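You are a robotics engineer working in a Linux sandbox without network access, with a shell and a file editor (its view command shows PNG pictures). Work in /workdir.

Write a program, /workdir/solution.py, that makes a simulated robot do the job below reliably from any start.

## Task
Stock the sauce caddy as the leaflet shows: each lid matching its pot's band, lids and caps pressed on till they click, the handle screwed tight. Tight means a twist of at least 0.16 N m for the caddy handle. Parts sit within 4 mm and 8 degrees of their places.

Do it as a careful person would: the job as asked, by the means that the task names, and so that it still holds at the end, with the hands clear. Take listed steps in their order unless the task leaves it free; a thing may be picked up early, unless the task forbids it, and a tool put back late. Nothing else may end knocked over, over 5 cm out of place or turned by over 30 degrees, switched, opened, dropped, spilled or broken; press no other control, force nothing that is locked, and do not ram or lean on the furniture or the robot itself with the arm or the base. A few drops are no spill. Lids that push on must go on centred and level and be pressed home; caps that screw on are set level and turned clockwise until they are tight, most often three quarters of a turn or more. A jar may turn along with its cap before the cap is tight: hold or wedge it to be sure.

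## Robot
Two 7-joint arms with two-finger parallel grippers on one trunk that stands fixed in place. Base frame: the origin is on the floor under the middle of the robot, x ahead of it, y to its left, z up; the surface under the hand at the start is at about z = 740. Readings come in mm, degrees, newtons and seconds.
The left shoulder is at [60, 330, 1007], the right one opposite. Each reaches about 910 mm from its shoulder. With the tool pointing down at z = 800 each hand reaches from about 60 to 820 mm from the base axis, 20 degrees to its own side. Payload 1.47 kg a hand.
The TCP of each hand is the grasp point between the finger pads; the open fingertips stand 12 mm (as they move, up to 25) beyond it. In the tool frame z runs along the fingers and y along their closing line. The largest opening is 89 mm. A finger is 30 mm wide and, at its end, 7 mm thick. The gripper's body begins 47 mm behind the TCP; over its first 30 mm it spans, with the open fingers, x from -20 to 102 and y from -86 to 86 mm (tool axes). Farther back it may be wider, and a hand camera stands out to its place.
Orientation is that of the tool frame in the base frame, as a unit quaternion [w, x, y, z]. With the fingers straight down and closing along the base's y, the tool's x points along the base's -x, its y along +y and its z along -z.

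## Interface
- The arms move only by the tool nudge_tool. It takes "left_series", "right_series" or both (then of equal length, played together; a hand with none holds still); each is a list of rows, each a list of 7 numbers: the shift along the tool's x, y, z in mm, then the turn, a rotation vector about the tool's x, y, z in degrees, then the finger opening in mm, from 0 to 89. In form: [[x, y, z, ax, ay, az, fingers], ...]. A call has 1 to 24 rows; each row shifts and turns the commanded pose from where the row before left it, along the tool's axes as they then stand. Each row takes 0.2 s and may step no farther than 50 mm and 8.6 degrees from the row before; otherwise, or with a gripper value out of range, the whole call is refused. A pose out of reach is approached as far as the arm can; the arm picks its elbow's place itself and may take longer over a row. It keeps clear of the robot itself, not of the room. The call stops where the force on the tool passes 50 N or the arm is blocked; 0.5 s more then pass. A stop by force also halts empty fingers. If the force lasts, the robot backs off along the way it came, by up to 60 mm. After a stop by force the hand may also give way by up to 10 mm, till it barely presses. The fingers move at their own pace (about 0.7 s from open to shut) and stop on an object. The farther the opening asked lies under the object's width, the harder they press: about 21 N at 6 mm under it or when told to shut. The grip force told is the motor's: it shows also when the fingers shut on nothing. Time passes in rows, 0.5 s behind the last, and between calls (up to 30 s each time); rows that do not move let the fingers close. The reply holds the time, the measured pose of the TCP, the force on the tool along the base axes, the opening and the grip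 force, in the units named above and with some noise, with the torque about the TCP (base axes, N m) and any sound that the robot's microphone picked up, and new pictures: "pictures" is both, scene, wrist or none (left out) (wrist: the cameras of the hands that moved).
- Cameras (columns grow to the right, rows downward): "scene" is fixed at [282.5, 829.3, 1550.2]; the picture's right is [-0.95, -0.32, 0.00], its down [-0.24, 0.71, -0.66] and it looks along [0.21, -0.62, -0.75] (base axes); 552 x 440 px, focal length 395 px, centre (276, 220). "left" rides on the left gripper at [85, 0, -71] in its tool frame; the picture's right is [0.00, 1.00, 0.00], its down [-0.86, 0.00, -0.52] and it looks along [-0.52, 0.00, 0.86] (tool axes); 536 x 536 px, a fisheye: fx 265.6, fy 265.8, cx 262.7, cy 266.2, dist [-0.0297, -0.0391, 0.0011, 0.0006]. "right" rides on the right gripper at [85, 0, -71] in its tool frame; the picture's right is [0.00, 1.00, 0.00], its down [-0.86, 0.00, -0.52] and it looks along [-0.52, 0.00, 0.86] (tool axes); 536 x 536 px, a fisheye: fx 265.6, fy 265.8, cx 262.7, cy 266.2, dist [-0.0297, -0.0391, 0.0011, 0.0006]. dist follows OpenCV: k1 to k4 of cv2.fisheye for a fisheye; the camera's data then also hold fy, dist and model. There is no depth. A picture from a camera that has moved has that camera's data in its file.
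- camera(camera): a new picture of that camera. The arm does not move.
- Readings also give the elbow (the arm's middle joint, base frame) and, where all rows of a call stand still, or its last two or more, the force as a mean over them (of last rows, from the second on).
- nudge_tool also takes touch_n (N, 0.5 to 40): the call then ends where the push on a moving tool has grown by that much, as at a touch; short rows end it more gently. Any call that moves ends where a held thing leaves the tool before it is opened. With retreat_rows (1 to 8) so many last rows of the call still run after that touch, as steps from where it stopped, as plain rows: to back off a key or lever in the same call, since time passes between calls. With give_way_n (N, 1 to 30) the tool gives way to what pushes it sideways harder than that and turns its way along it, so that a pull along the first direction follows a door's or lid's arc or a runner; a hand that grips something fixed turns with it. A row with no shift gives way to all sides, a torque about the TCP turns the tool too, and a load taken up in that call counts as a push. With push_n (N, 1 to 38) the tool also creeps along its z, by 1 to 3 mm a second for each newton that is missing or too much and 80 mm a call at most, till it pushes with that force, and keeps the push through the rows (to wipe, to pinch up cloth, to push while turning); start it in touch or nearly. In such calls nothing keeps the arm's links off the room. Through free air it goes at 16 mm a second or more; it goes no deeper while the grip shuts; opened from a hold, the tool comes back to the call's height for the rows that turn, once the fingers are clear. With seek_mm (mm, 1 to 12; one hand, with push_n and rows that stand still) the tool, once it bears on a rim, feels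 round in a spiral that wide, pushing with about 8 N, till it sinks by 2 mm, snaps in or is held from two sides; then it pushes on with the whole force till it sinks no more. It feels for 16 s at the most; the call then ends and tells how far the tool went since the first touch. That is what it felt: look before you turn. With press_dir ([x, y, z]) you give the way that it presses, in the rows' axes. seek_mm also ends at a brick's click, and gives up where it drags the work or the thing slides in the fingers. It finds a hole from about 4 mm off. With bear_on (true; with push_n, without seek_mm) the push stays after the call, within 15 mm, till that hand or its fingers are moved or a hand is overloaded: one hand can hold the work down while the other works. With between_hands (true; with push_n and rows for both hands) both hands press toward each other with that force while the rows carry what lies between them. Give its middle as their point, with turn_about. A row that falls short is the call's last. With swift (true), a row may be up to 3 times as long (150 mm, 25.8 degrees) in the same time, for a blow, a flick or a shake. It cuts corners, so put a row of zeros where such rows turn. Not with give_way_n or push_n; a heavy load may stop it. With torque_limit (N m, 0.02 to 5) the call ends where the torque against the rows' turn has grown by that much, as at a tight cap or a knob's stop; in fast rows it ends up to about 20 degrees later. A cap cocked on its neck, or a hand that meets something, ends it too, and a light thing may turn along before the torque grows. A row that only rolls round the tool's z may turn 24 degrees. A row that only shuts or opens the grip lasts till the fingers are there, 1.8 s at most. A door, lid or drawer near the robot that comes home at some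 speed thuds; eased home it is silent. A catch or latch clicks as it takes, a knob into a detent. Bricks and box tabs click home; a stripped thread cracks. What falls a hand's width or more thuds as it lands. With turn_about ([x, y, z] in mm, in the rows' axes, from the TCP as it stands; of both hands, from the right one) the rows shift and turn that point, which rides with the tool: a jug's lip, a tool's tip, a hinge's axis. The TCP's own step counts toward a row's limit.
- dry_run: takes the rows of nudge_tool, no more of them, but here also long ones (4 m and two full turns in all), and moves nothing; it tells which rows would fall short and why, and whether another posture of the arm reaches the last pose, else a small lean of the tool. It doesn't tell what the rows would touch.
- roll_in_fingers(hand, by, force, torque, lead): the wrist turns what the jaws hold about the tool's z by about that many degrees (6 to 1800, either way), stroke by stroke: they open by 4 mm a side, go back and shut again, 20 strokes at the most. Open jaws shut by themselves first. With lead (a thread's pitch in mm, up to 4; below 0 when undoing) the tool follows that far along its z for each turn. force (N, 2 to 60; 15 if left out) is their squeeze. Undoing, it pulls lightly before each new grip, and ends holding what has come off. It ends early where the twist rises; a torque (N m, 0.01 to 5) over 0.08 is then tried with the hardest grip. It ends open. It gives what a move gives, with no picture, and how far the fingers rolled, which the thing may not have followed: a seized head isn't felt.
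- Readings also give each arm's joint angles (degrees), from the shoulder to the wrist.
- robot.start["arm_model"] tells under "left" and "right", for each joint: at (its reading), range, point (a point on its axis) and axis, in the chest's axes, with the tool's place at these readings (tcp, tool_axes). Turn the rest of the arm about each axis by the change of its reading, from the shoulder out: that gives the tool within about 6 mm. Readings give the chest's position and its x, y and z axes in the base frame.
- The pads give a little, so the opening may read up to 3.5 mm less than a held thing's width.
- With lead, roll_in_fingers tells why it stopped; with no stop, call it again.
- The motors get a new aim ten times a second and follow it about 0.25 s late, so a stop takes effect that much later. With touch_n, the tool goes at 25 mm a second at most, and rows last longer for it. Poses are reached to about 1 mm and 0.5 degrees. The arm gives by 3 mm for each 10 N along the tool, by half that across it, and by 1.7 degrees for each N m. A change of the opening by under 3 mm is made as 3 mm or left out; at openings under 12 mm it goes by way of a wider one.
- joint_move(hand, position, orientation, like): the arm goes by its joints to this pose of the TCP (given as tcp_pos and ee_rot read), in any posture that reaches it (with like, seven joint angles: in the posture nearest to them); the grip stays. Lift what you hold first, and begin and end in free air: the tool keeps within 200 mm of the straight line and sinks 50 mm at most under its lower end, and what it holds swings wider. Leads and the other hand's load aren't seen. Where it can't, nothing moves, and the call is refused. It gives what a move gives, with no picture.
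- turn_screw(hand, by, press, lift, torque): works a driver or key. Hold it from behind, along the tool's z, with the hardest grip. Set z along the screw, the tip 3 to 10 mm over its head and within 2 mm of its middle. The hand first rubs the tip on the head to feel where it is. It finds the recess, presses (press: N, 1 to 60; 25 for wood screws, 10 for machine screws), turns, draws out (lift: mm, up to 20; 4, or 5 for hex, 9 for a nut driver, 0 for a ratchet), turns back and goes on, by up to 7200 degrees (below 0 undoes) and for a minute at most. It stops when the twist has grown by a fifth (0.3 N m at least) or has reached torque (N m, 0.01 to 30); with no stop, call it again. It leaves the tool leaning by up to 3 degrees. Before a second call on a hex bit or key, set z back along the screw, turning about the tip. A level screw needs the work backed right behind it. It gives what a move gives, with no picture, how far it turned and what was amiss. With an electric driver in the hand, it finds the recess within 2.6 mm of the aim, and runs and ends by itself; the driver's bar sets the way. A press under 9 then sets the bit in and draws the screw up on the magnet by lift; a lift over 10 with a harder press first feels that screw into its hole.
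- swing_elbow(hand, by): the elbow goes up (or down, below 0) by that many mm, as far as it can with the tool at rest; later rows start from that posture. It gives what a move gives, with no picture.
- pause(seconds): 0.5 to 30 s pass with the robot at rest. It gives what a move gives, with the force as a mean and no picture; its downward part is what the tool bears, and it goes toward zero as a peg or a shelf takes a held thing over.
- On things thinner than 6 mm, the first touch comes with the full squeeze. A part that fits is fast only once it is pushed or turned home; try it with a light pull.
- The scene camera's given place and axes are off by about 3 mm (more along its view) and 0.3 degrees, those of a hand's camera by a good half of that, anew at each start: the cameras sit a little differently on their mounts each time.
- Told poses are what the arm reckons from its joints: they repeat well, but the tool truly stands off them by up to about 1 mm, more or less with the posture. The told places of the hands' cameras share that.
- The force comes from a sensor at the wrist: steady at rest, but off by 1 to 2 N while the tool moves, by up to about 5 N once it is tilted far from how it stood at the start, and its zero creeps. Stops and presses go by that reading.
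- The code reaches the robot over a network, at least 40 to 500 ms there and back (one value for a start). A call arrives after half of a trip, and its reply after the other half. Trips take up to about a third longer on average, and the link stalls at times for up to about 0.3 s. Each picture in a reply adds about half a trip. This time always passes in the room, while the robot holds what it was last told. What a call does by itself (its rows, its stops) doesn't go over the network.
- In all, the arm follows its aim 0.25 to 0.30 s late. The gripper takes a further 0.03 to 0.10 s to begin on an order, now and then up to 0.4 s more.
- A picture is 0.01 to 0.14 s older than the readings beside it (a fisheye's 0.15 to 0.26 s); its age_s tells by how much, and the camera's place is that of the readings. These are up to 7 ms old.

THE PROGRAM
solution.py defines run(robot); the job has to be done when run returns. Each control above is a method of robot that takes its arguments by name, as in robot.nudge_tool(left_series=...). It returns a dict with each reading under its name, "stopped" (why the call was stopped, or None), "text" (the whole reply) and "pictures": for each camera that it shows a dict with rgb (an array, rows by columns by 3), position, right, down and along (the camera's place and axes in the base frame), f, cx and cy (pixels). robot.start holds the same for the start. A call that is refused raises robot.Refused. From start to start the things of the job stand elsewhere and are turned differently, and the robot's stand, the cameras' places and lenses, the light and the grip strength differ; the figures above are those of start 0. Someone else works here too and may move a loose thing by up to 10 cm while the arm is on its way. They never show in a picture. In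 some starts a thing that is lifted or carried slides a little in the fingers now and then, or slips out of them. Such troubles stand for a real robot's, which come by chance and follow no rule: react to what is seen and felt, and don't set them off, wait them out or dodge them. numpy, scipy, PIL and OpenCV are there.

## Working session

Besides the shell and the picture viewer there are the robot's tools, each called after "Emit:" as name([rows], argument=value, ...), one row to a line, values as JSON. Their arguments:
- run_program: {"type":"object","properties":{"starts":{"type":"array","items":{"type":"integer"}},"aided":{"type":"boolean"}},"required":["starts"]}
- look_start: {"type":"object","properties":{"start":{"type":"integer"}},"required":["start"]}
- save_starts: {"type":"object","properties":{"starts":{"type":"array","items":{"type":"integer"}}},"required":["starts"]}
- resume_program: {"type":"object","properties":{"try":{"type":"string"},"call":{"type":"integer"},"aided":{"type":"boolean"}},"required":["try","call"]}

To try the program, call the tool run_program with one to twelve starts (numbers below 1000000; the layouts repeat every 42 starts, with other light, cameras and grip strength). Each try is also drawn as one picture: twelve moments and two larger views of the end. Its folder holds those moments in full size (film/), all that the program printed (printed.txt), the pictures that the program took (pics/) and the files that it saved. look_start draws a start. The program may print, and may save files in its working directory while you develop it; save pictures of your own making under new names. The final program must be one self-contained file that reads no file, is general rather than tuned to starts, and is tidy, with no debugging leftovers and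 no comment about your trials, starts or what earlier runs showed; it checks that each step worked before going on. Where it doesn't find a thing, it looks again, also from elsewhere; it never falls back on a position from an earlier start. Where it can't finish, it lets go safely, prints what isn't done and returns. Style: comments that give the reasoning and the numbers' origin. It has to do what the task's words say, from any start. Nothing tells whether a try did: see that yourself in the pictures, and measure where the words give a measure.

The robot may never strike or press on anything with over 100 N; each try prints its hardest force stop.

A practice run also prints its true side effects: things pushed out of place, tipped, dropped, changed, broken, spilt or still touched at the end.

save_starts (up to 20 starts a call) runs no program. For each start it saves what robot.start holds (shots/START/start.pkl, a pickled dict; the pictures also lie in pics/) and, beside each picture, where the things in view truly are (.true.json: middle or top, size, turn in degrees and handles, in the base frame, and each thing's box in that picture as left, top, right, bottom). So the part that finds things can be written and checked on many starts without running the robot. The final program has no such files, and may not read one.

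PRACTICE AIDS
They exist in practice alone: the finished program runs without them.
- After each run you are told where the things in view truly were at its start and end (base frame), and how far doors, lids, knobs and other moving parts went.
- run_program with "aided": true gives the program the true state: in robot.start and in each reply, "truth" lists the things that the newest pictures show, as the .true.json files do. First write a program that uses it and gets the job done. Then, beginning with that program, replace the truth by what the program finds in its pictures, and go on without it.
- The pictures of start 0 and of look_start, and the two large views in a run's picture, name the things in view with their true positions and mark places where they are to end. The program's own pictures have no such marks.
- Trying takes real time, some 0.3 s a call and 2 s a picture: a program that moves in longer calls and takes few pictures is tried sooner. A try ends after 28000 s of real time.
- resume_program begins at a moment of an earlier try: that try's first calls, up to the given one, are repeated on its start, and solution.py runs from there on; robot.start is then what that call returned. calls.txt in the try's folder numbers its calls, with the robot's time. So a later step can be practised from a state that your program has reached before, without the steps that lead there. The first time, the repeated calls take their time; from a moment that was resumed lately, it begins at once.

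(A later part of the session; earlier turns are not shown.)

```bash
cd /workdir && wc -l src/*.py solution.py
```

```text
    65 src/00_head.py
   133 src/10_shapes.py
    40 src/15_parts.py
   170 src/20_view.py
   144 src/30_match.py
   295 src/40_scene.py
   215 src/50_arm.py
   150 src/60_plan.py
   118 src/70_job.py
   267 src/80_work.py
  1712 solution.py
  3309 total
```

```bash
cd /workdir && cat src/80_work.py
```

```text
# ---------------------------------------------------------------- doing the job

TIGHT = 0.24  # N m: half as much again as the task asks for


class Stocker(Lookout):
    """Takes the parts to their places."""

    def __init__(self, robot):
        super().__init__(robot)
        self.arm = self.arms[0]  # the arm that last took a part
        self.part = None  # that part
        self.grip = None  # how it sits in the fingers, while it does
        self.source = None  # its pose before, and the tool axes that it was taken with

    def held(self):
        return Pose(self.arm.pos + self.arm.rot @ self.grip.foot, self.arm.rot @ self.grip.axis)

    def hold(self, part):
        """Notes how a part sits in the hand, and takes it off the table."""
        arm = self.arm
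        self.grip = Grip((part.foot - arm.pos) @ arm.rot, part.axis @ arm.rot, arm.width, 0)
        arm.load, part.foot = part.shape.shell(*self.grip[:2]), None

    def glance(self, part):
        """One picture from where the hand is. Tells whether the part is where it is thought to be, and refines that."""
        seen = Matcher(part, [self.arm.look()], self.scene.others(part)).polish(part.foot, part.axis, shift=(2, 2, 0.1), lean=0.1)
        if seen.score < max(0.6 * SEEN, 0.4 * part.score) or norm(seen.foot - part.foot) > 4:
            return False
        part.foot = seen.foot
        return True

    def pick(self, part, arm, grip, rot):
        """Closes the fingers on a part."""
        pos, rot = tool_pose(grip, part, rot)
        self.arm, arm.opening = self.use(arm), opening_for(part)
        arm.travel(pos + way_in(part.shape, grip, rot), rot)
        if not self.glance(part):
            raise Trouble("it was moved")
        pos, rot = tool_pose(grip, part, rot)
        arm.shift(pos - arm.pos, step=5, touch_n=5)
        if norm(pos - arm.pos) > 4:
            raise Trouble("the fingers met something")
        arm.set_fingers(grip.width - 8)
        if abs(arm.width - grip.width) > 3.5:
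            raise Trouble("the fingers did not close on it")
        self.source, closing = (Pose(part.foot, part.axis), rot), arm.rot[:, 1]
        # The pads have centred it between them.
        part.foot = part.foot - (part.foot - arm.pos) @ closing * closing
        part.axis, part.ruled_out = unit(part.axis - part.axis @ closing * closing), []
        self.hold(part)

    def check_hold(self):
        if self.arm.width < self.grip.width - 5:
            raise Trouble("it slipped out of the fingers")

    def check_grip(self, part):
        """Measures where the part is in the fingers. Returns the view, with the part masked out."""
        view = self.arm.look()
        self.check_hold()
        part.foot, part.axis = self.held()
        matcher = Matcher(part, [view], frame=self.arm.rot)
        kept = matcher.polish(part.foot, part.axis, shift=(0.5, 0.5, 0.5), lean=1)
        # It can slide only along the pads. One picture tells little of depth and tilt, so a change has to be well borne out.
        _, foot, axis = matcher.climb(part.middle[None], part.axis[None], shift=(5, 0, 5), lean=0 if part.base else 6, rounds=20)[0]
        slid = matcher.polish(foot, axis, shift=(2, 0.3, 2), lean=1)
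        doubt = 0.06 + 0.005 * angle(slid.axis, part.axis)
        _, part.foot, part.axis = slid if slid.score > kept.score + doubt else kept
        view.free = view.free_of([part])
        self.hold(part)
        return view

    def release(self, part):
        arm, (part.foot, part.axis) = self.arm, self.held()
        part.laid = part.axis
        arm.set_fingers(opening_for(part))
        out, self.grip, arm.load = way_in(part.shape, self.grip, arm.rot), None, arm.load[:0]
        arm.shift(out, step=15)

    def set_down(self, part, target, rot):
        """Leaves the part in a pose on a free surface."""
        self.arm.travel(*tool_pose(self.grip, Pose(target.foot + 35 * UP, target.axis), rot))
        self.check_grip(part)
        self.arm.line(*tool_pose(self.grip, Pose(target.foot + 14 * UP, target.axis), rot))
        self.arm.shift(-24 * UP, step=1.5, touch_n=3)
        self.release(part)

    def aim(self, part, views):
        """The place for a part's foot, measured by the camera that is about to put it there."""
        scene, base = self.scene, part.base
        agreement, caddy, _ = scene.fit_caddy(views, scene.caddy, focus=part)
        if agreement > 0.4:
            scene.move_caddy(caddy)
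        score = 0
        if base:
            score, base.foot, _ = Matcher(base, views, scene.others(base)).polish(base.foot, UP, shift=(1, 1, 0.01), lean=0.01)
        if agreement <= 0.4 and score < 0.7 * SEEN:
            raise Trouble("its seat is not where it was")
        return scene.seat(part)

    def put_in(self, part, rot):
        """Lowers the part onto its seat. Seats leave about 1 mm of play, so where it meets the rim, it feels around."""
        arm, seat, place, taken = self.arm, SEATS[part.shape], self.scene.seat(part), self.grip

        def over(height):
            return tool_pose(self.grip, Pose(np.append(place[:2], height), UP), rot)

        # From higher up the part does not yet hide its seat; from lower down the picture is more exact.
        arm.travel(*over(max(CRUISE, seat.rim + 45)))
        views = [self.check_grip(part)]
        place, arm.heard = self.aim(part, views), ""
        for radius, count, as_taken in ((1.1, 6, False), (2.2, 8, False), (1.1, 6, True)):
            arm.line(*over(seat.rim + 16))
            place = self.aim(part, views + [self.check_grip(part)])
            if as_taken:  # the pictures may have shown a slide that never was
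                self.grip = taken
            arm.line(*over(seat.rim + 6))
            for offset in [0 * UP, *radius * level(np.arange(count) * 360 / count), 0 * UP]:
                if self.lower(seat):
                    return
                miss = (place + offset - self.held().foot) * [1, 1, 0]
                arm.shift((seat.rim + 5 - self.held().foot[2]) * UP)
                arm.shift(miss)
        if part.shape is LID:  # the right way up, a lid finds the pot's rim from farther off than that
            part.foot, part.axis = self.held()
            part.swap_ends()
            self.hold(part)
            (foot, axis), rot = self.source
            self.source = Pose(foot + axis * LID.height, -axis), rot
        raise Trouble("it did not go onto its seat")

    def lower(self, seat):
        """Lowers the held part until it touches. Tells whether it got at least half way down from the rim."""
        for force in (5, 9):  # the second push is for a part that is past the rim but rubs; more would drag the caddy
            self.arm.shift((seat.rest - 8 - self.held().foot[2]) * UP, step=1.5, touch_n=force)
            self.check_hold()
            height = self.held().foot[2]
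            if not seat.rest + 3 < height < seat.rim - 2:
                break
        return height < 0.55 * seat.rim + 0.45 * seat.rest

    def touch(self, part, spot):
        """Brings the shut fingertips down on a spot of the part. Returns the arm."""
        pose = Pose(spot - part.shape.height * UP, UP)
        arm, grip, rot = Planner(self.scene, self.arms, part).best(pose, presses_for(part.shape))
        pos, rot = tool_pose(grip, pose, rot)
        self.use(arm).set_fingers(0)
        arm.travel(pos + 8 * UP, rot)
        arm.shift(-20 * UP, step=1.5, touch_n=3)
        return arm

    def press(self, part):
        """Presses a lid or cap until it clicks: with the fingertips, since a grip would slide off its rim."""
        arm = self.touch(part, part.foot + part.shape.height * UP)
        start, rest, arm.heard = arm.pos, arm.force, ""
        for _ in range(16):
            force = arm.force - rest
            if "snap" in arm.heard or force[2] > 41:  # such fits take up to 35 N; a call stops at 50
                break
            # A pushing arm also yields sideways: steer against that drift, and with the side force (0.15 mm a newton).
            arm.shift((start - arm.pos + 0.15 * force) * [1, 1, 0] - 3 * UP)
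        arm.shift(35 * UP)
        if "snap" not in arm.heard:
            raise Trouble("it did not click")

    def screw(self, part):
        """Turns the handle down its stud, which takes about three turns of 1.25 mm."""
        if not self.grip:
            planner = Planner(self.scene, self.arms, part)
            self.pick(part, *planner.best(part, planner.grips[:1]))
        arm, stopped = self.arm, None
        for _ in range(4):
            stopped = stopped or arm.call(arm.robot.roll_in_fingers, hand=arm.name, by=1440, force=20, torque=TIGHT, lead=1.25)
        self.release(part)
        if "torque asked for" not in (stopped or "") or not self.glance(part) or not self.scene.in_place(part):
            raise Trouble("it did not get tight")

    def drag(self, part):
        """Bears lightly on the part's highest spot and draws it into the open, or nearer to the arms."""
        shell = part.shape.shell(part.foot, part.axis)
        ways = 25 * level(np.arange(0, 360, 30))
        room = np.minimum(self.scene.clearance(shell + ways[:, None], part)[1], 30)
        arm = self.touch(part, shell[shell[:, 2] > shell[:, 2].max() - 1.5].mean(0))
        arm.shift(ways[np.argmax(room - 0.3 * norm(part.middle + ways - self.scene.table.world((-150, 0, 0))))] - UP, step=2, touch_n=8)
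        arm.shift(35 * UP)

    def plan(self, part):
        """The part to move next and its leg: this one if any grip fits, else a neighbour that may be in the way."""
        for cramped in (False, True):
            if hop := Planner(self.scene, self.arms, part, cramped).next_hop():
                return part, hop
        for other in sorted(self.scene.others(part), key=lambda other: norm(other.middle - part.middle)):
            if not other.done and norm(other.middle - part.middle) < 120 and self.locate(other):
                if hop := Planner(self.scene, self.arms, other).hop_away(part.middle):
                    return other, hop
        return part, None

    def bring(self, part):
        """Takes a part to its seat, leg by leg; each is planned from a new look."""
        for _ in range(8):
            if not self.locate(part):
                raise Trouble("it was not found")
            if self.scene.in_place(part) and not part.base:
                return
            self.part, hop = self.plan(part)
            if not hop:
                self.drag(part)
                continue
            self.pick(self.part, hop.arm, hop.grip, hop.take)
            if hop.target:
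                self.set_down(self.part, hop.target, hop.leave)
                continue
            self.put_in(part, hop.leave)
            if part.shape is HANDLE:
                return
            self.release(part)
            part.foot, part.axis = self.scene.seat(part), UP
            if self.glance(part):
                return
        raise Trouble("it would not stay where it was put")

    def stock(self, part, again):
        self.part = part
        if again:
            self.find_caddy()
        self.bring(part)
        if part.shape is HANDLE:
            self.screw(part)
        elif part.base and "snap" not in self.arm.heard:
            self.press(part)
        part.done = True

    def recover(self):
        """Gets the hands empty and clear. A part still held goes back; one that fell is first sought below the hand."""
        arm, part = self.arm, self.part
        try:
            if self.grip and arm.width > self.grip.width - 5:
                self.set_down(part, *self.source)
        except Trouble as trouble:
            print(f"{part.name}: {trouble}")
        if self.grip:
            below = self.held().foot
            part.foot, part.axis = np.append(below[:2], self.scene.ground(below[None])), UP
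            self.grip, arm.load = None, arm.load[:0]
        arm.set_fingers(max(arm.opening, opening_for(part)))
        for arm in self.arms:
            arm.shift(arm.above(arm.pos, arm.rot) - arm.pos)


def run(robot):
    stocker = Stocker(robot)
    try:
        stocker.survey()
        for part in stocker.scene.parts:
            for attempt in range(6):
                try:
                    if not part.done and (not part.base or part.base.done):
                        stocker.stock(part, attempt > 0)
                except Trouble as trouble:
                    print(f"{part.name}: {trouble}")
                    stocker.recover()
    except Trouble as trouble:
        print(trouble)
    for arm in stocker.arms:
        arm.shift(max(1020 - arm.pos[2], 0) * UP)
    left = [part.name for part in stocker.scene.loose()]
    print("Not done: " + ", ".join(left) if left else "The caddy is stocked.")
```

```bash
cd /workdir && cat src/00_head.py src/50_arm.py src/70_job.py
```

```text
"""Stock the sauce caddy: pots, lids, shakers, cruets, caps and the handle, in the leaflet's order.

Every part is a body of revolution, so its pose is a foot point and an axis. Parts are found by
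fitting their shapes and colours to the hand cameras' pictures. A small planner picks a grip that is
in reach and clear of the neighbours; a part that lies on its side, or that only the other arm can
take to its hole, is first set down on a free spot. Units: mm, degrees and newtons, in the base frame.
"""
from collections import namedtuple

import cv2
import numpy as np
from scipy.ndimage import gaussian_filter, percentile_filter
from scipy.optimize import least_squares, linear_sum_assignment
from scipy.spatial.transform import Rotation

# ---------------------------------------------------------------- geometry

UP = np.array([0.0, 0.0, 1.0])
DOWN = np.diag([-1.0, 1.0, -1.0])  # tool axes with the fingers down and the camera toward the robot


def unit(v):
    v = np.asarray(v, float)
    return v / np.maximum(np.linalg.norm(v, axis=-1, keepdims=True), 1e-9)


def norm(v):
    return np.linalg.norm(v, axis=-1)


def turn(axis, degrees):
    """Rotation matrix (or a stack of them) about a unit axis."""
    return Rotation.from_rotvec(np.radians(np.asarray(degrees, float))[..., None] * axis).as_matrix()


def turn_vector(matrix):
    return np.degrees(Rotation.from_matrix(matrix).as_rotvec())


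def angle(a, b):
    return np.degrees(np.arccos(np.clip(np.sum(unit(a) * unit(b), -1), -1, 1)))


def level(degrees):
    """Horizontal unit vector(s) with this heading."""
    a = np.radians(degrees)
    return np.stack([np.cos(a), np.sin(a), 0 * a], -1)


def heading(v):
    return np.degrees(np.arctan2(v[..., 1], v[..., 0]))


def across(axis):
    """Two unit vectors square to the axis and to each other."""
    other = np.where(np.abs(axis[..., 2:]) < 0.7, UP, [0.0, 1.0, 0.0])
    first = unit(np.cross(other, axis))
    return first, np.cross(axis, first)


def swing(a, b):
    """The smallest rotation that takes direction a to direction b."""
    pivot = np.cross(a, b)
    return turn(unit(pivot) if norm(pivot) > 1e-6 else across(a)[0], angle(a, b))

# ---------------------------------------------------------------- the arms


class Trouble(Exception):
    """A step did not work out; the part is looked at anew before it is tried again."""


class Chain:
    """Kinematics of one arm, for stacks of poses, from the model in robot.start."""

    EASY = np.array([0.0, 10, 0, 115, 0, 55, 0])  # elbow up, fingers down over the table
    SPARE = np.array([10, 6, 10, 3, 10, 6, 12])  # degrees kept from each joint's end

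    def __init__(self, model, chest, chest_axes):
        self.at, self.range = np.array(model["at"]), np.array(model["range"])
        self.points = chest + np.array(model["point"]) @ chest_axes
        self.axes = unit(np.array(model["axis"]) @ chest_axes)
        self.tcp = chest + np.array(model["tcp"]) @ chest_axes
        self.tool = Rotation.from_matrix((np.array(model["tool_axes"]) @ chest_axes).T).as_matrix()
        self.shoulder = self.points[0]

    def forward(self, joints):
        """TCP, tool axes, and each joint's point and axis."""
        rot, shift = np.tile(np.eye(3), (len(joints), 1, 1)), np.zeros((len(joints), 3))
        points, axes = [], []
        for point, axis, change in zip(self.points, self.axes, (joints - self.at).T):
            points.append(rot @ point + shift)
            axes.append(rot @ axis)
            rot = rot @ turn(axis, change)
            shift = points[-1] - rot @ point
        return rot @ self.tcp + shift, rot @ self.tool, np.stack(points, 1), np.stack(axes, 1)

    def solve(self, pos, rot):
        """Joint angles near the easy posture, and how awkward they are (inf: out of reach)."""
        pos, rot = np.reshape(pos, (-1, 3)), np.reshape(rot, (-1, 3, 3))
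        easy = np.tile(self.EASY, (len(pos), 1))
        easy[:, 0] = heading(pos - 200 * rot[:, :, 2] - self.shoulder) * self.axes[0, 2]
        low, high = self.range[:, 0] + self.SPARE, self.range[:, 1] - self.SPARE
        joints = easy.copy()
        lever = 250.0  # mm that a radian of the tool's lean counts for: the length of wrist and hand
        for step in range(30):  # the last joint only rolls the tool, so it is set afterwards
            tcp, tool, points, axes = self.forward(joints)
            miss = np.concatenate([pos - tcp, lever * (rot[:, :, 2] - tool[:, :, 2])], 1)
            jac = np.concatenate([np.cross(axes, tcp[:, None] - points),
                                  lever * np.cross(axes, tool[:, None, :, 2])], 2)[:, :6]
            pull = 3000 * 0.7 ** step * np.array([0.3, 0.1, 3, 0.1, 1, 0.1])
            want = (jac @ miss[..., None])[..., 0] + pull * np.radians(easy - joints)[:, :6]
            change = np.linalg.solve(jac @ jac.transpose(0, 2, 1) + np.diag(pull + 150), want[..., None])[..., 0]
            change *= np.minimum(1, 0.4 / (np.abs(change).max(1, keepdims=True) + 1e-9))
            joints[:, :6] = np.clip(joints[:, :6] + np.degrees(change), low[:6], high[:6])
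        _, tool, points, axes = self.forward(joints)
        joints[:, 6] = np.degrees(np.arctan2(np.sum(np.cross(tool[:, :, 0], rot[:, :, 0]) * axes[:, 6], 1),
                                             np.sum(tool[:, :, 0] * rot[:, :, 0], 1)))
        stretch = norm(points[:, 5] - self.shoulder)  # 649 with the elbow straight
        awkward = (joints[:, 2] / 60) ** 2 + (joints[:, 4] / 90) ** 2 + (joints[:, 6] / 170) ** 6
        awkward += (np.maximum(stretch - 615, 0) / 25) ** 2
        reached = (norm(miss) < 1) & (np.abs(joints[:, 6]) < high[6]) & (stretch < 644)
        return joints, np.where(reached, awkward, np.inf)


CRUISE = 862.0  # hand and load travel above this: a cruet on a mat, the tallest loose thing, ends at 845
OPEN = 89.0
# Behind the fingers, in the tool frame: the palm, the gripper's barrel, the camera on its bracket, the wrist.
BODY = np.concatenate([box_points(*box) for box in (
    ((-21, -56, -80), (21, 56, -46), 15), ((-39, -54, -150), (39, 54, -72), 20),
    ((55, -28, -135), (104, 28, -55), 15), ((-45, -45, -300), (45, 45, -150), 45))])


def hand_points(*openings):
    """Points on the hand, in the tool frame, with the fingers at each of these openings."""
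    return np.concatenate([BODY] + [box_points(*box, 8 if i < 2 else 14)
                                    for opening in openings for i, box in enumerate(finger_boxes(opening))])


def placed(points, pos, rot):
    """Points of the tool frame in the base frame, for one tool pose or a stack of them."""
    return pos[..., None, :] + points @ np.swapaxes(rot, -1, -2)


class Arm:
    """One arm: its moves, its readings and its camera."""

    def __init__(self, robot, name, scene):
        self.robot, self.name, self.scene = robot, name, scene
        start = robot.start
        self.chain = Chain(start["arm_model"][name], np.array(start["chest position"]), np.array(start["chest axes"]))
        self.side = np.sign(self.chain.shoulder[1])
        self.mount = np.zeros(6)
        self.opening = OPEN
        self.load = np.zeros((0, 3))  # points on what the hand holds, in the tool frame
        self.heard = ""
        self.note(start)

    def note(self, reply):
        """Takes this arm's readings from a reply, and returns why the call stopped, if it did."""
        self.reply = reply
        self.pos, quat, self.joints, self.force, self.torque, self.width = (
            np.array(reply[f"{self.name}_{key}"], float)
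            for key in ("tcp_pos", "ee_rot", "joint angles", "contact_force", "ft_torque", "width"))
        self.rot = Rotation.from_quat(np.roll(quat, -1)).as_matrix()
        self.heard += str(reply.get("heard") or "")
        return reply["stopped"]

    def call(self, control, **arguments):
        """Runs one of the robot's controls. Returns why it stopped or was refused, if it did or was."""
        try:
            return self.note(control(**arguments))
        except self.robot.Refused as refusal:
            return f"refused: {refusal}"

    def play(self, rows, **options):
        series = [[*map(float, row), float(self.opening)] for row in rows]
        return self.call(self.robot.nudge_tool, **{self.name + "_series": series}, **options)

    def rows(self, shift, twist=(0, 0, 0), step=30):
        """Equal rows for a straight shift (base axes) with a turn (rotation vector, tool axes)."""
        count = int(np.clip(np.ceil(max(norm(shift) / step, norm(twist) / 8)), 1, 24))
        turns = self.rot @ turn(unit(twist), norm(twist) * np.arange(count) / count)
        return [np.append(shift @ rot, twist) / count for rot in turns]

    def shift(self, shift, step=30, **options):
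        return self.play(self.rows(shift, step=step), **options)

    def line(self, pos, rot, step=30, **options):
        """Goes straight to a pose through free air."""
        stopped = self.play(self.rows(pos - self.pos, turn_vector(self.rot.T @ rot), step), **options)
        if stopped or norm(self.pos - pos) > 5:
            raise Trouble(stopped or "the hand fell short of a pose")

    def set_fingers(self, opening):
        self.opening = opening
        self.play([np.zeros(6)] * 2)

    def view(self):
        return View(self.reply["pictures"][self.name], self.pos, self.width, self.mount)

    def look(self):
        """Two rows of rest first, since the picture is up to 0.26 s older than the pose."""
        if stopped := self.play([np.zeros(6)] * 2, pictures="wrist"):
            raise Trouble(stopped)
        return self.view()

    def points(self):
        return np.concatenate([hand_points(self.opening), self.load])

    def above(self, pos, rot):
        """Where the hand joins the cruising height from a pose: straight above it, or drawn toward
        the shoulder where the reach ends or the leaflet is in the way."""
        points = self.points()
        top = pos + UP * max(0, CRUISE - placed(points, pos, rot)[:, 2].min())
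        options = top + np.outer([0, 10, 20, 35, 60, 100], unit((self.chain.shoulder - pos) * [1, 1, 0]))
        good = np.isfinite(self.chain.solve(options, np.tile(rot, (len(options), 1, 1)))[1])
        return options[np.argmax(good)]

    def rise(self):
        top = self.above(self.pos, self.rot)
        if top[2] > self.pos[2] + 3:
            self.line(top, self.rot)

    def travel(self, pos, rot):
        """Up to the cruising height, across by the joints, and down to a pose."""
        self.rise()
        top = self.above(pos, rot)
        self.cross(top, rot)
        if norm(top - pos) > 1:
            self.line(pos, rot)

    def cross(self, pos, rot, splits=3):
        """A joint move, which keeps the elbow up and the wrist off its stops. Its arc is checked
        first, and split at a higher or nearer point where it would come close to something."""
        joints = self.chain.solve(pos, rot)[0][0]
        path, turns = self.chain.forward(np.linspace(self.joints, joints, 21))[:2]
        points = placed(self.points(), path, turns)
        room = points[..., 2].min(1) - CRUISE + 20
        if self.scene.leaflet:
            room = np.minimum(room, self.scene.clearance(points)[1])
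        if splits and room.min() < min(14, room[0] - 3, room[-1] - 3):
            worst = np.clip(room.argmin(), 5, 15)
            inward = (self.chain.shoulder - path[worst]) * [1, 1, 0]
            via = path[worst] + (UP + unit(inward) * (norm(inward) > 400)) * (25 - room[worst])
            self.cross(via, turns[worst], splits - 1)
            self.cross(pos, rot, splits - 1)
            return
        stopped = self.call(self.robot.joint_move, hand=self.name, position=pos.tolist(), like=joints.tolist(),
                            orientation=np.roll(Rotation.from_matrix(rot).as_quat(), 1).tolist())
        if stopped and stopped.startswith("refused"):  # plain rows can follow the same arc
            for pose in zip(path[4::4], turns[4::4]):
                self.line(*pose)
        elif stopped:
            raise Trouble(stopped)

    def park(self):
        """Out to its own side, clear of the other arm."""
        pos = np.array([330, 520 * self.side, 1060])
        if norm(self.pos - pos) > 20:
            self.travel(pos, turn(UP, 180) @ DOWN)

    def viewpoint(self, target, distance, side):
        """A tool pose that shows a point from about this distance and direction, if there is one."""
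        yaw, lean, slant, extra = (a.ravel() for a in np.meshgrid(
            np.arange(-180, 180, 20), (0, 15, 30, -15), (36, 20, 5), (0, 40, 90)))
        outward = unit((target - self.chain.shoulder) * [1, 1, 0])
        rot = turn(np.cross(outward, UP), lean) @ turn(UP, heading(side) + yaw) @ DOWN
        sight = (rot @ level(90 + slant)[:, [0, 2, 1], None])[..., 0]
        pos = target - sight * (distance + extra)[:, None] - rot @ View.PLACE
        points = placed(hand_points(OPEN)[::3], pos, rot)
        cost = angle(-sight, side) / 15 + np.abs(lean) / 25 + (36 - slant) / 60 + extra / 40
        cost += 0.3 * self.chain.solve(pos, rot)[1] + 100 * (points[..., 2].min(1) < CRUISE - 12)
        cost += 100 * (self.scene.clearance(points)[1] < 15) + 100 * self.crowded(points)
        return (pos[cost.argmin()], rot[cost.argmin()]) if cost.min() < 100 else None

    def crowded(self, points):
        """Whether a hand comes near the arms' bases, or the camera pole between them."""
        posts = self.chain.shoulder[:2] * np.array([[1, 1], [1, 0], [1, -1]])
        return np.any([norm(points[..., :2] - post).min(-1) < 85 for post in posts], 0)
# ---------------------------------------------------------------- looking around


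class Lookout:
    """Moves the hand cameras about and keeps the scene up to date."""

    def __init__(self, robot):
        self.scene = Scene()
        self.arms = [Arm(robot, name, self.scene) for name in ("left", "right")]

    def use(self, arm):
        """Gives one arm the table."""
        for other in self.arms:
            if other is not arm:
                other.park()
        return arm

    def nearest_arm(self, point):
        return min(self.arms, key=lambda arm: norm(arm.chain.shoulder - point))

    def views_of(self, arm, target, distance, bearings, slope=0.7):
        """Pictures of a point from these sides, 35 degrees off the vertical unless the slope says
        otherwise. A bearing of 0 is the side away from the shoulder."""
        views = []
        for bearing in bearings:
            pose = arm.viewpoint(target, distance, UP + slope * level(heading(target - arm.chain.shoulder) + bearing))
            if pose:
                self.use(arm).travel(*pose)
                if arm.opening < OPEN:  # shut fingers would hide the middle of the picture
                    arm.set_fingers(OPEN)
                views.append(arm.look())
        return views

    def first_look(self):
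        """Finds caddy and leaflet from above the leaflet's top, where the hands can meet nothing."""
        scene, views = self.scene, [arm.view() for arm in self.arms]
        for arm in self.arms:
            arm.line(np.append(arm.pos[:2], max(arm.pos[2], 1060)), arm.rot)
        for x, y in ((520, 220), (400, 150), (620, 330)):
            for arm in sorted(self.arms, key=lambda arm: arm.pos[1] * arm.side):
                arm.cross(np.array([x, y * arm.side, 1070.0]), turn(UP, 75 * arm.side) @ DOWN)
                views.append(arm.look())
            agreement, scene.caddy, _ = scene.search_caddy(views)
            scene.leaflet = find_board(views, leaflet_at, (*scene.caddy.middle[:2] + [220, 0], 0), PAPER)
            if agreement > 0.5 and scene.leaflet:
                return views
        raise Trouble("the caddy and its leaflet were not found")

    def calibrate(self, arm):
        """The caddy's holes, seen from four sides and two distances, tell how the camera sits on its mount."""
        target = self.scene.caddy.middle
        way = target - arm.chain.shoulder
        target = target - unit(way * [1, 1, 0]) * np.clip(norm(way[:2]) - 590, 0, 110)
        views = self.views_of(arm, target, 300, (-135, 45)) + self.views_of(arm, target, 225, (135, -45))
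        agreement, caddy, mount = self.scene.fit_caddy(views, self.scene.caddy, arm.mount)
        if agreement > 0.5:
            arm.mount, self.scene.caddy = mount, caddy
        return views

    def find_caddy(self):
        """Makes sure of the caddy's place after a step has gone wrong: it is as loose as the parts."""
        scene = self.scene
        for distance, bearings in ((260, (-120, 120)), (330, (-90, 180, 90))):
            views = self.views_of(self.nearest_arm(scene.caddy.middle), scene.caddy.middle, distance, bearings, slope=0.4)
            agreement, caddy, _ = scene.search_caddy(views) if views else (0, None, None)
            if agreement > 0.5:
                scene.move_caddy(caddy)
                return

    def sweep(self, arm, offset=0):
        """Pictures from straight above that cover this arm's mat and a hand's length around it."""
        spots = [(x, 200) for x in (-150, -30, 90, 200)] + [(x, 390) for x in (200, 90, -30, -150)]
        return [view for x, y in spots for view in self.views_of(
            arm, self.scene.caddy.middle + [x, (y + offset) * arm.side, 0], 235, [0], slope=0)]

    def survey(self):
        """Finds everything, and makes sure of the parts that were hard to tell, since the hands have to keep clear of all."""
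        scene = self.scene
        self.first_look()
        views = [view for arm in self.arms[::-1] for view in self.calibrate(arm) + self.sweep(arm)]
        x, y, _ = scene.caddy.middle
        scene.leaflet = find_board(views, leaflet_at, (x + 220, y, 0), PAPER) or scene.leaflet
        mats = []
        for arm in self.arms:
            guess = (x - 20, y + 310 * arm.side, 0)
            mats.append(find_board(views, mat_at, guess, TEAL) or find_board(self.sweep(arm, 60), mat_at, guess, TEAL))
        if not all(mats):
            raise Trouble("a mat was not found")
        scene.set_mats(*mats)
        scene.identify(scene.parts, views, scene.caddy.middle, 700, 0.6 * SEEN)
        for part in scene.parts:
            if part.score < SURE:
                self.locate(part)

    def search_table(self, offset):
        """Identifies all loose parts anew."""
        scene, views = self.scene, []
        for arm in self.arms:
            views += self.views_of(arm, scene.caddy.middle, 260, (-120, 120), slope=0.4) + self.sweep(arm, offset)
        return scene.identify(scene.loose(), views, scene.caddy.middle, 800, 0.6 * SEEN)

    def locate(self, part):
        """Looks at a part from three sides, which also shows its neighbours. Where it is not, it is
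        sought around there and then all over the table. Tells whether it was found."""
        scene = self.scene
        for attempt in range(7):
            if part.foot is None and part in self.search_table(30 * (attempt % 4)):
                continue
            spot = part.middle
            views = self.views_of(self.nearest_arm(spot), spot, 220, np.array([-120, 0, 120]) + 25 * attempt)
            lost = [other for other in scene.others() if not other.done and norm(other.middle - spot) < 110
                    and not (views and scene.refit(other, views, other is part))]
            missing = scene.identify(lost, views, spot, 220, 0.8 * SURE) if views else lost
            if part not in lost:
                return True
            if part in missing or attempt % 3 == 2:
                part.foot, part.ruled_out = None, part.ruled_out[-2:] + [spot]
        return False
```

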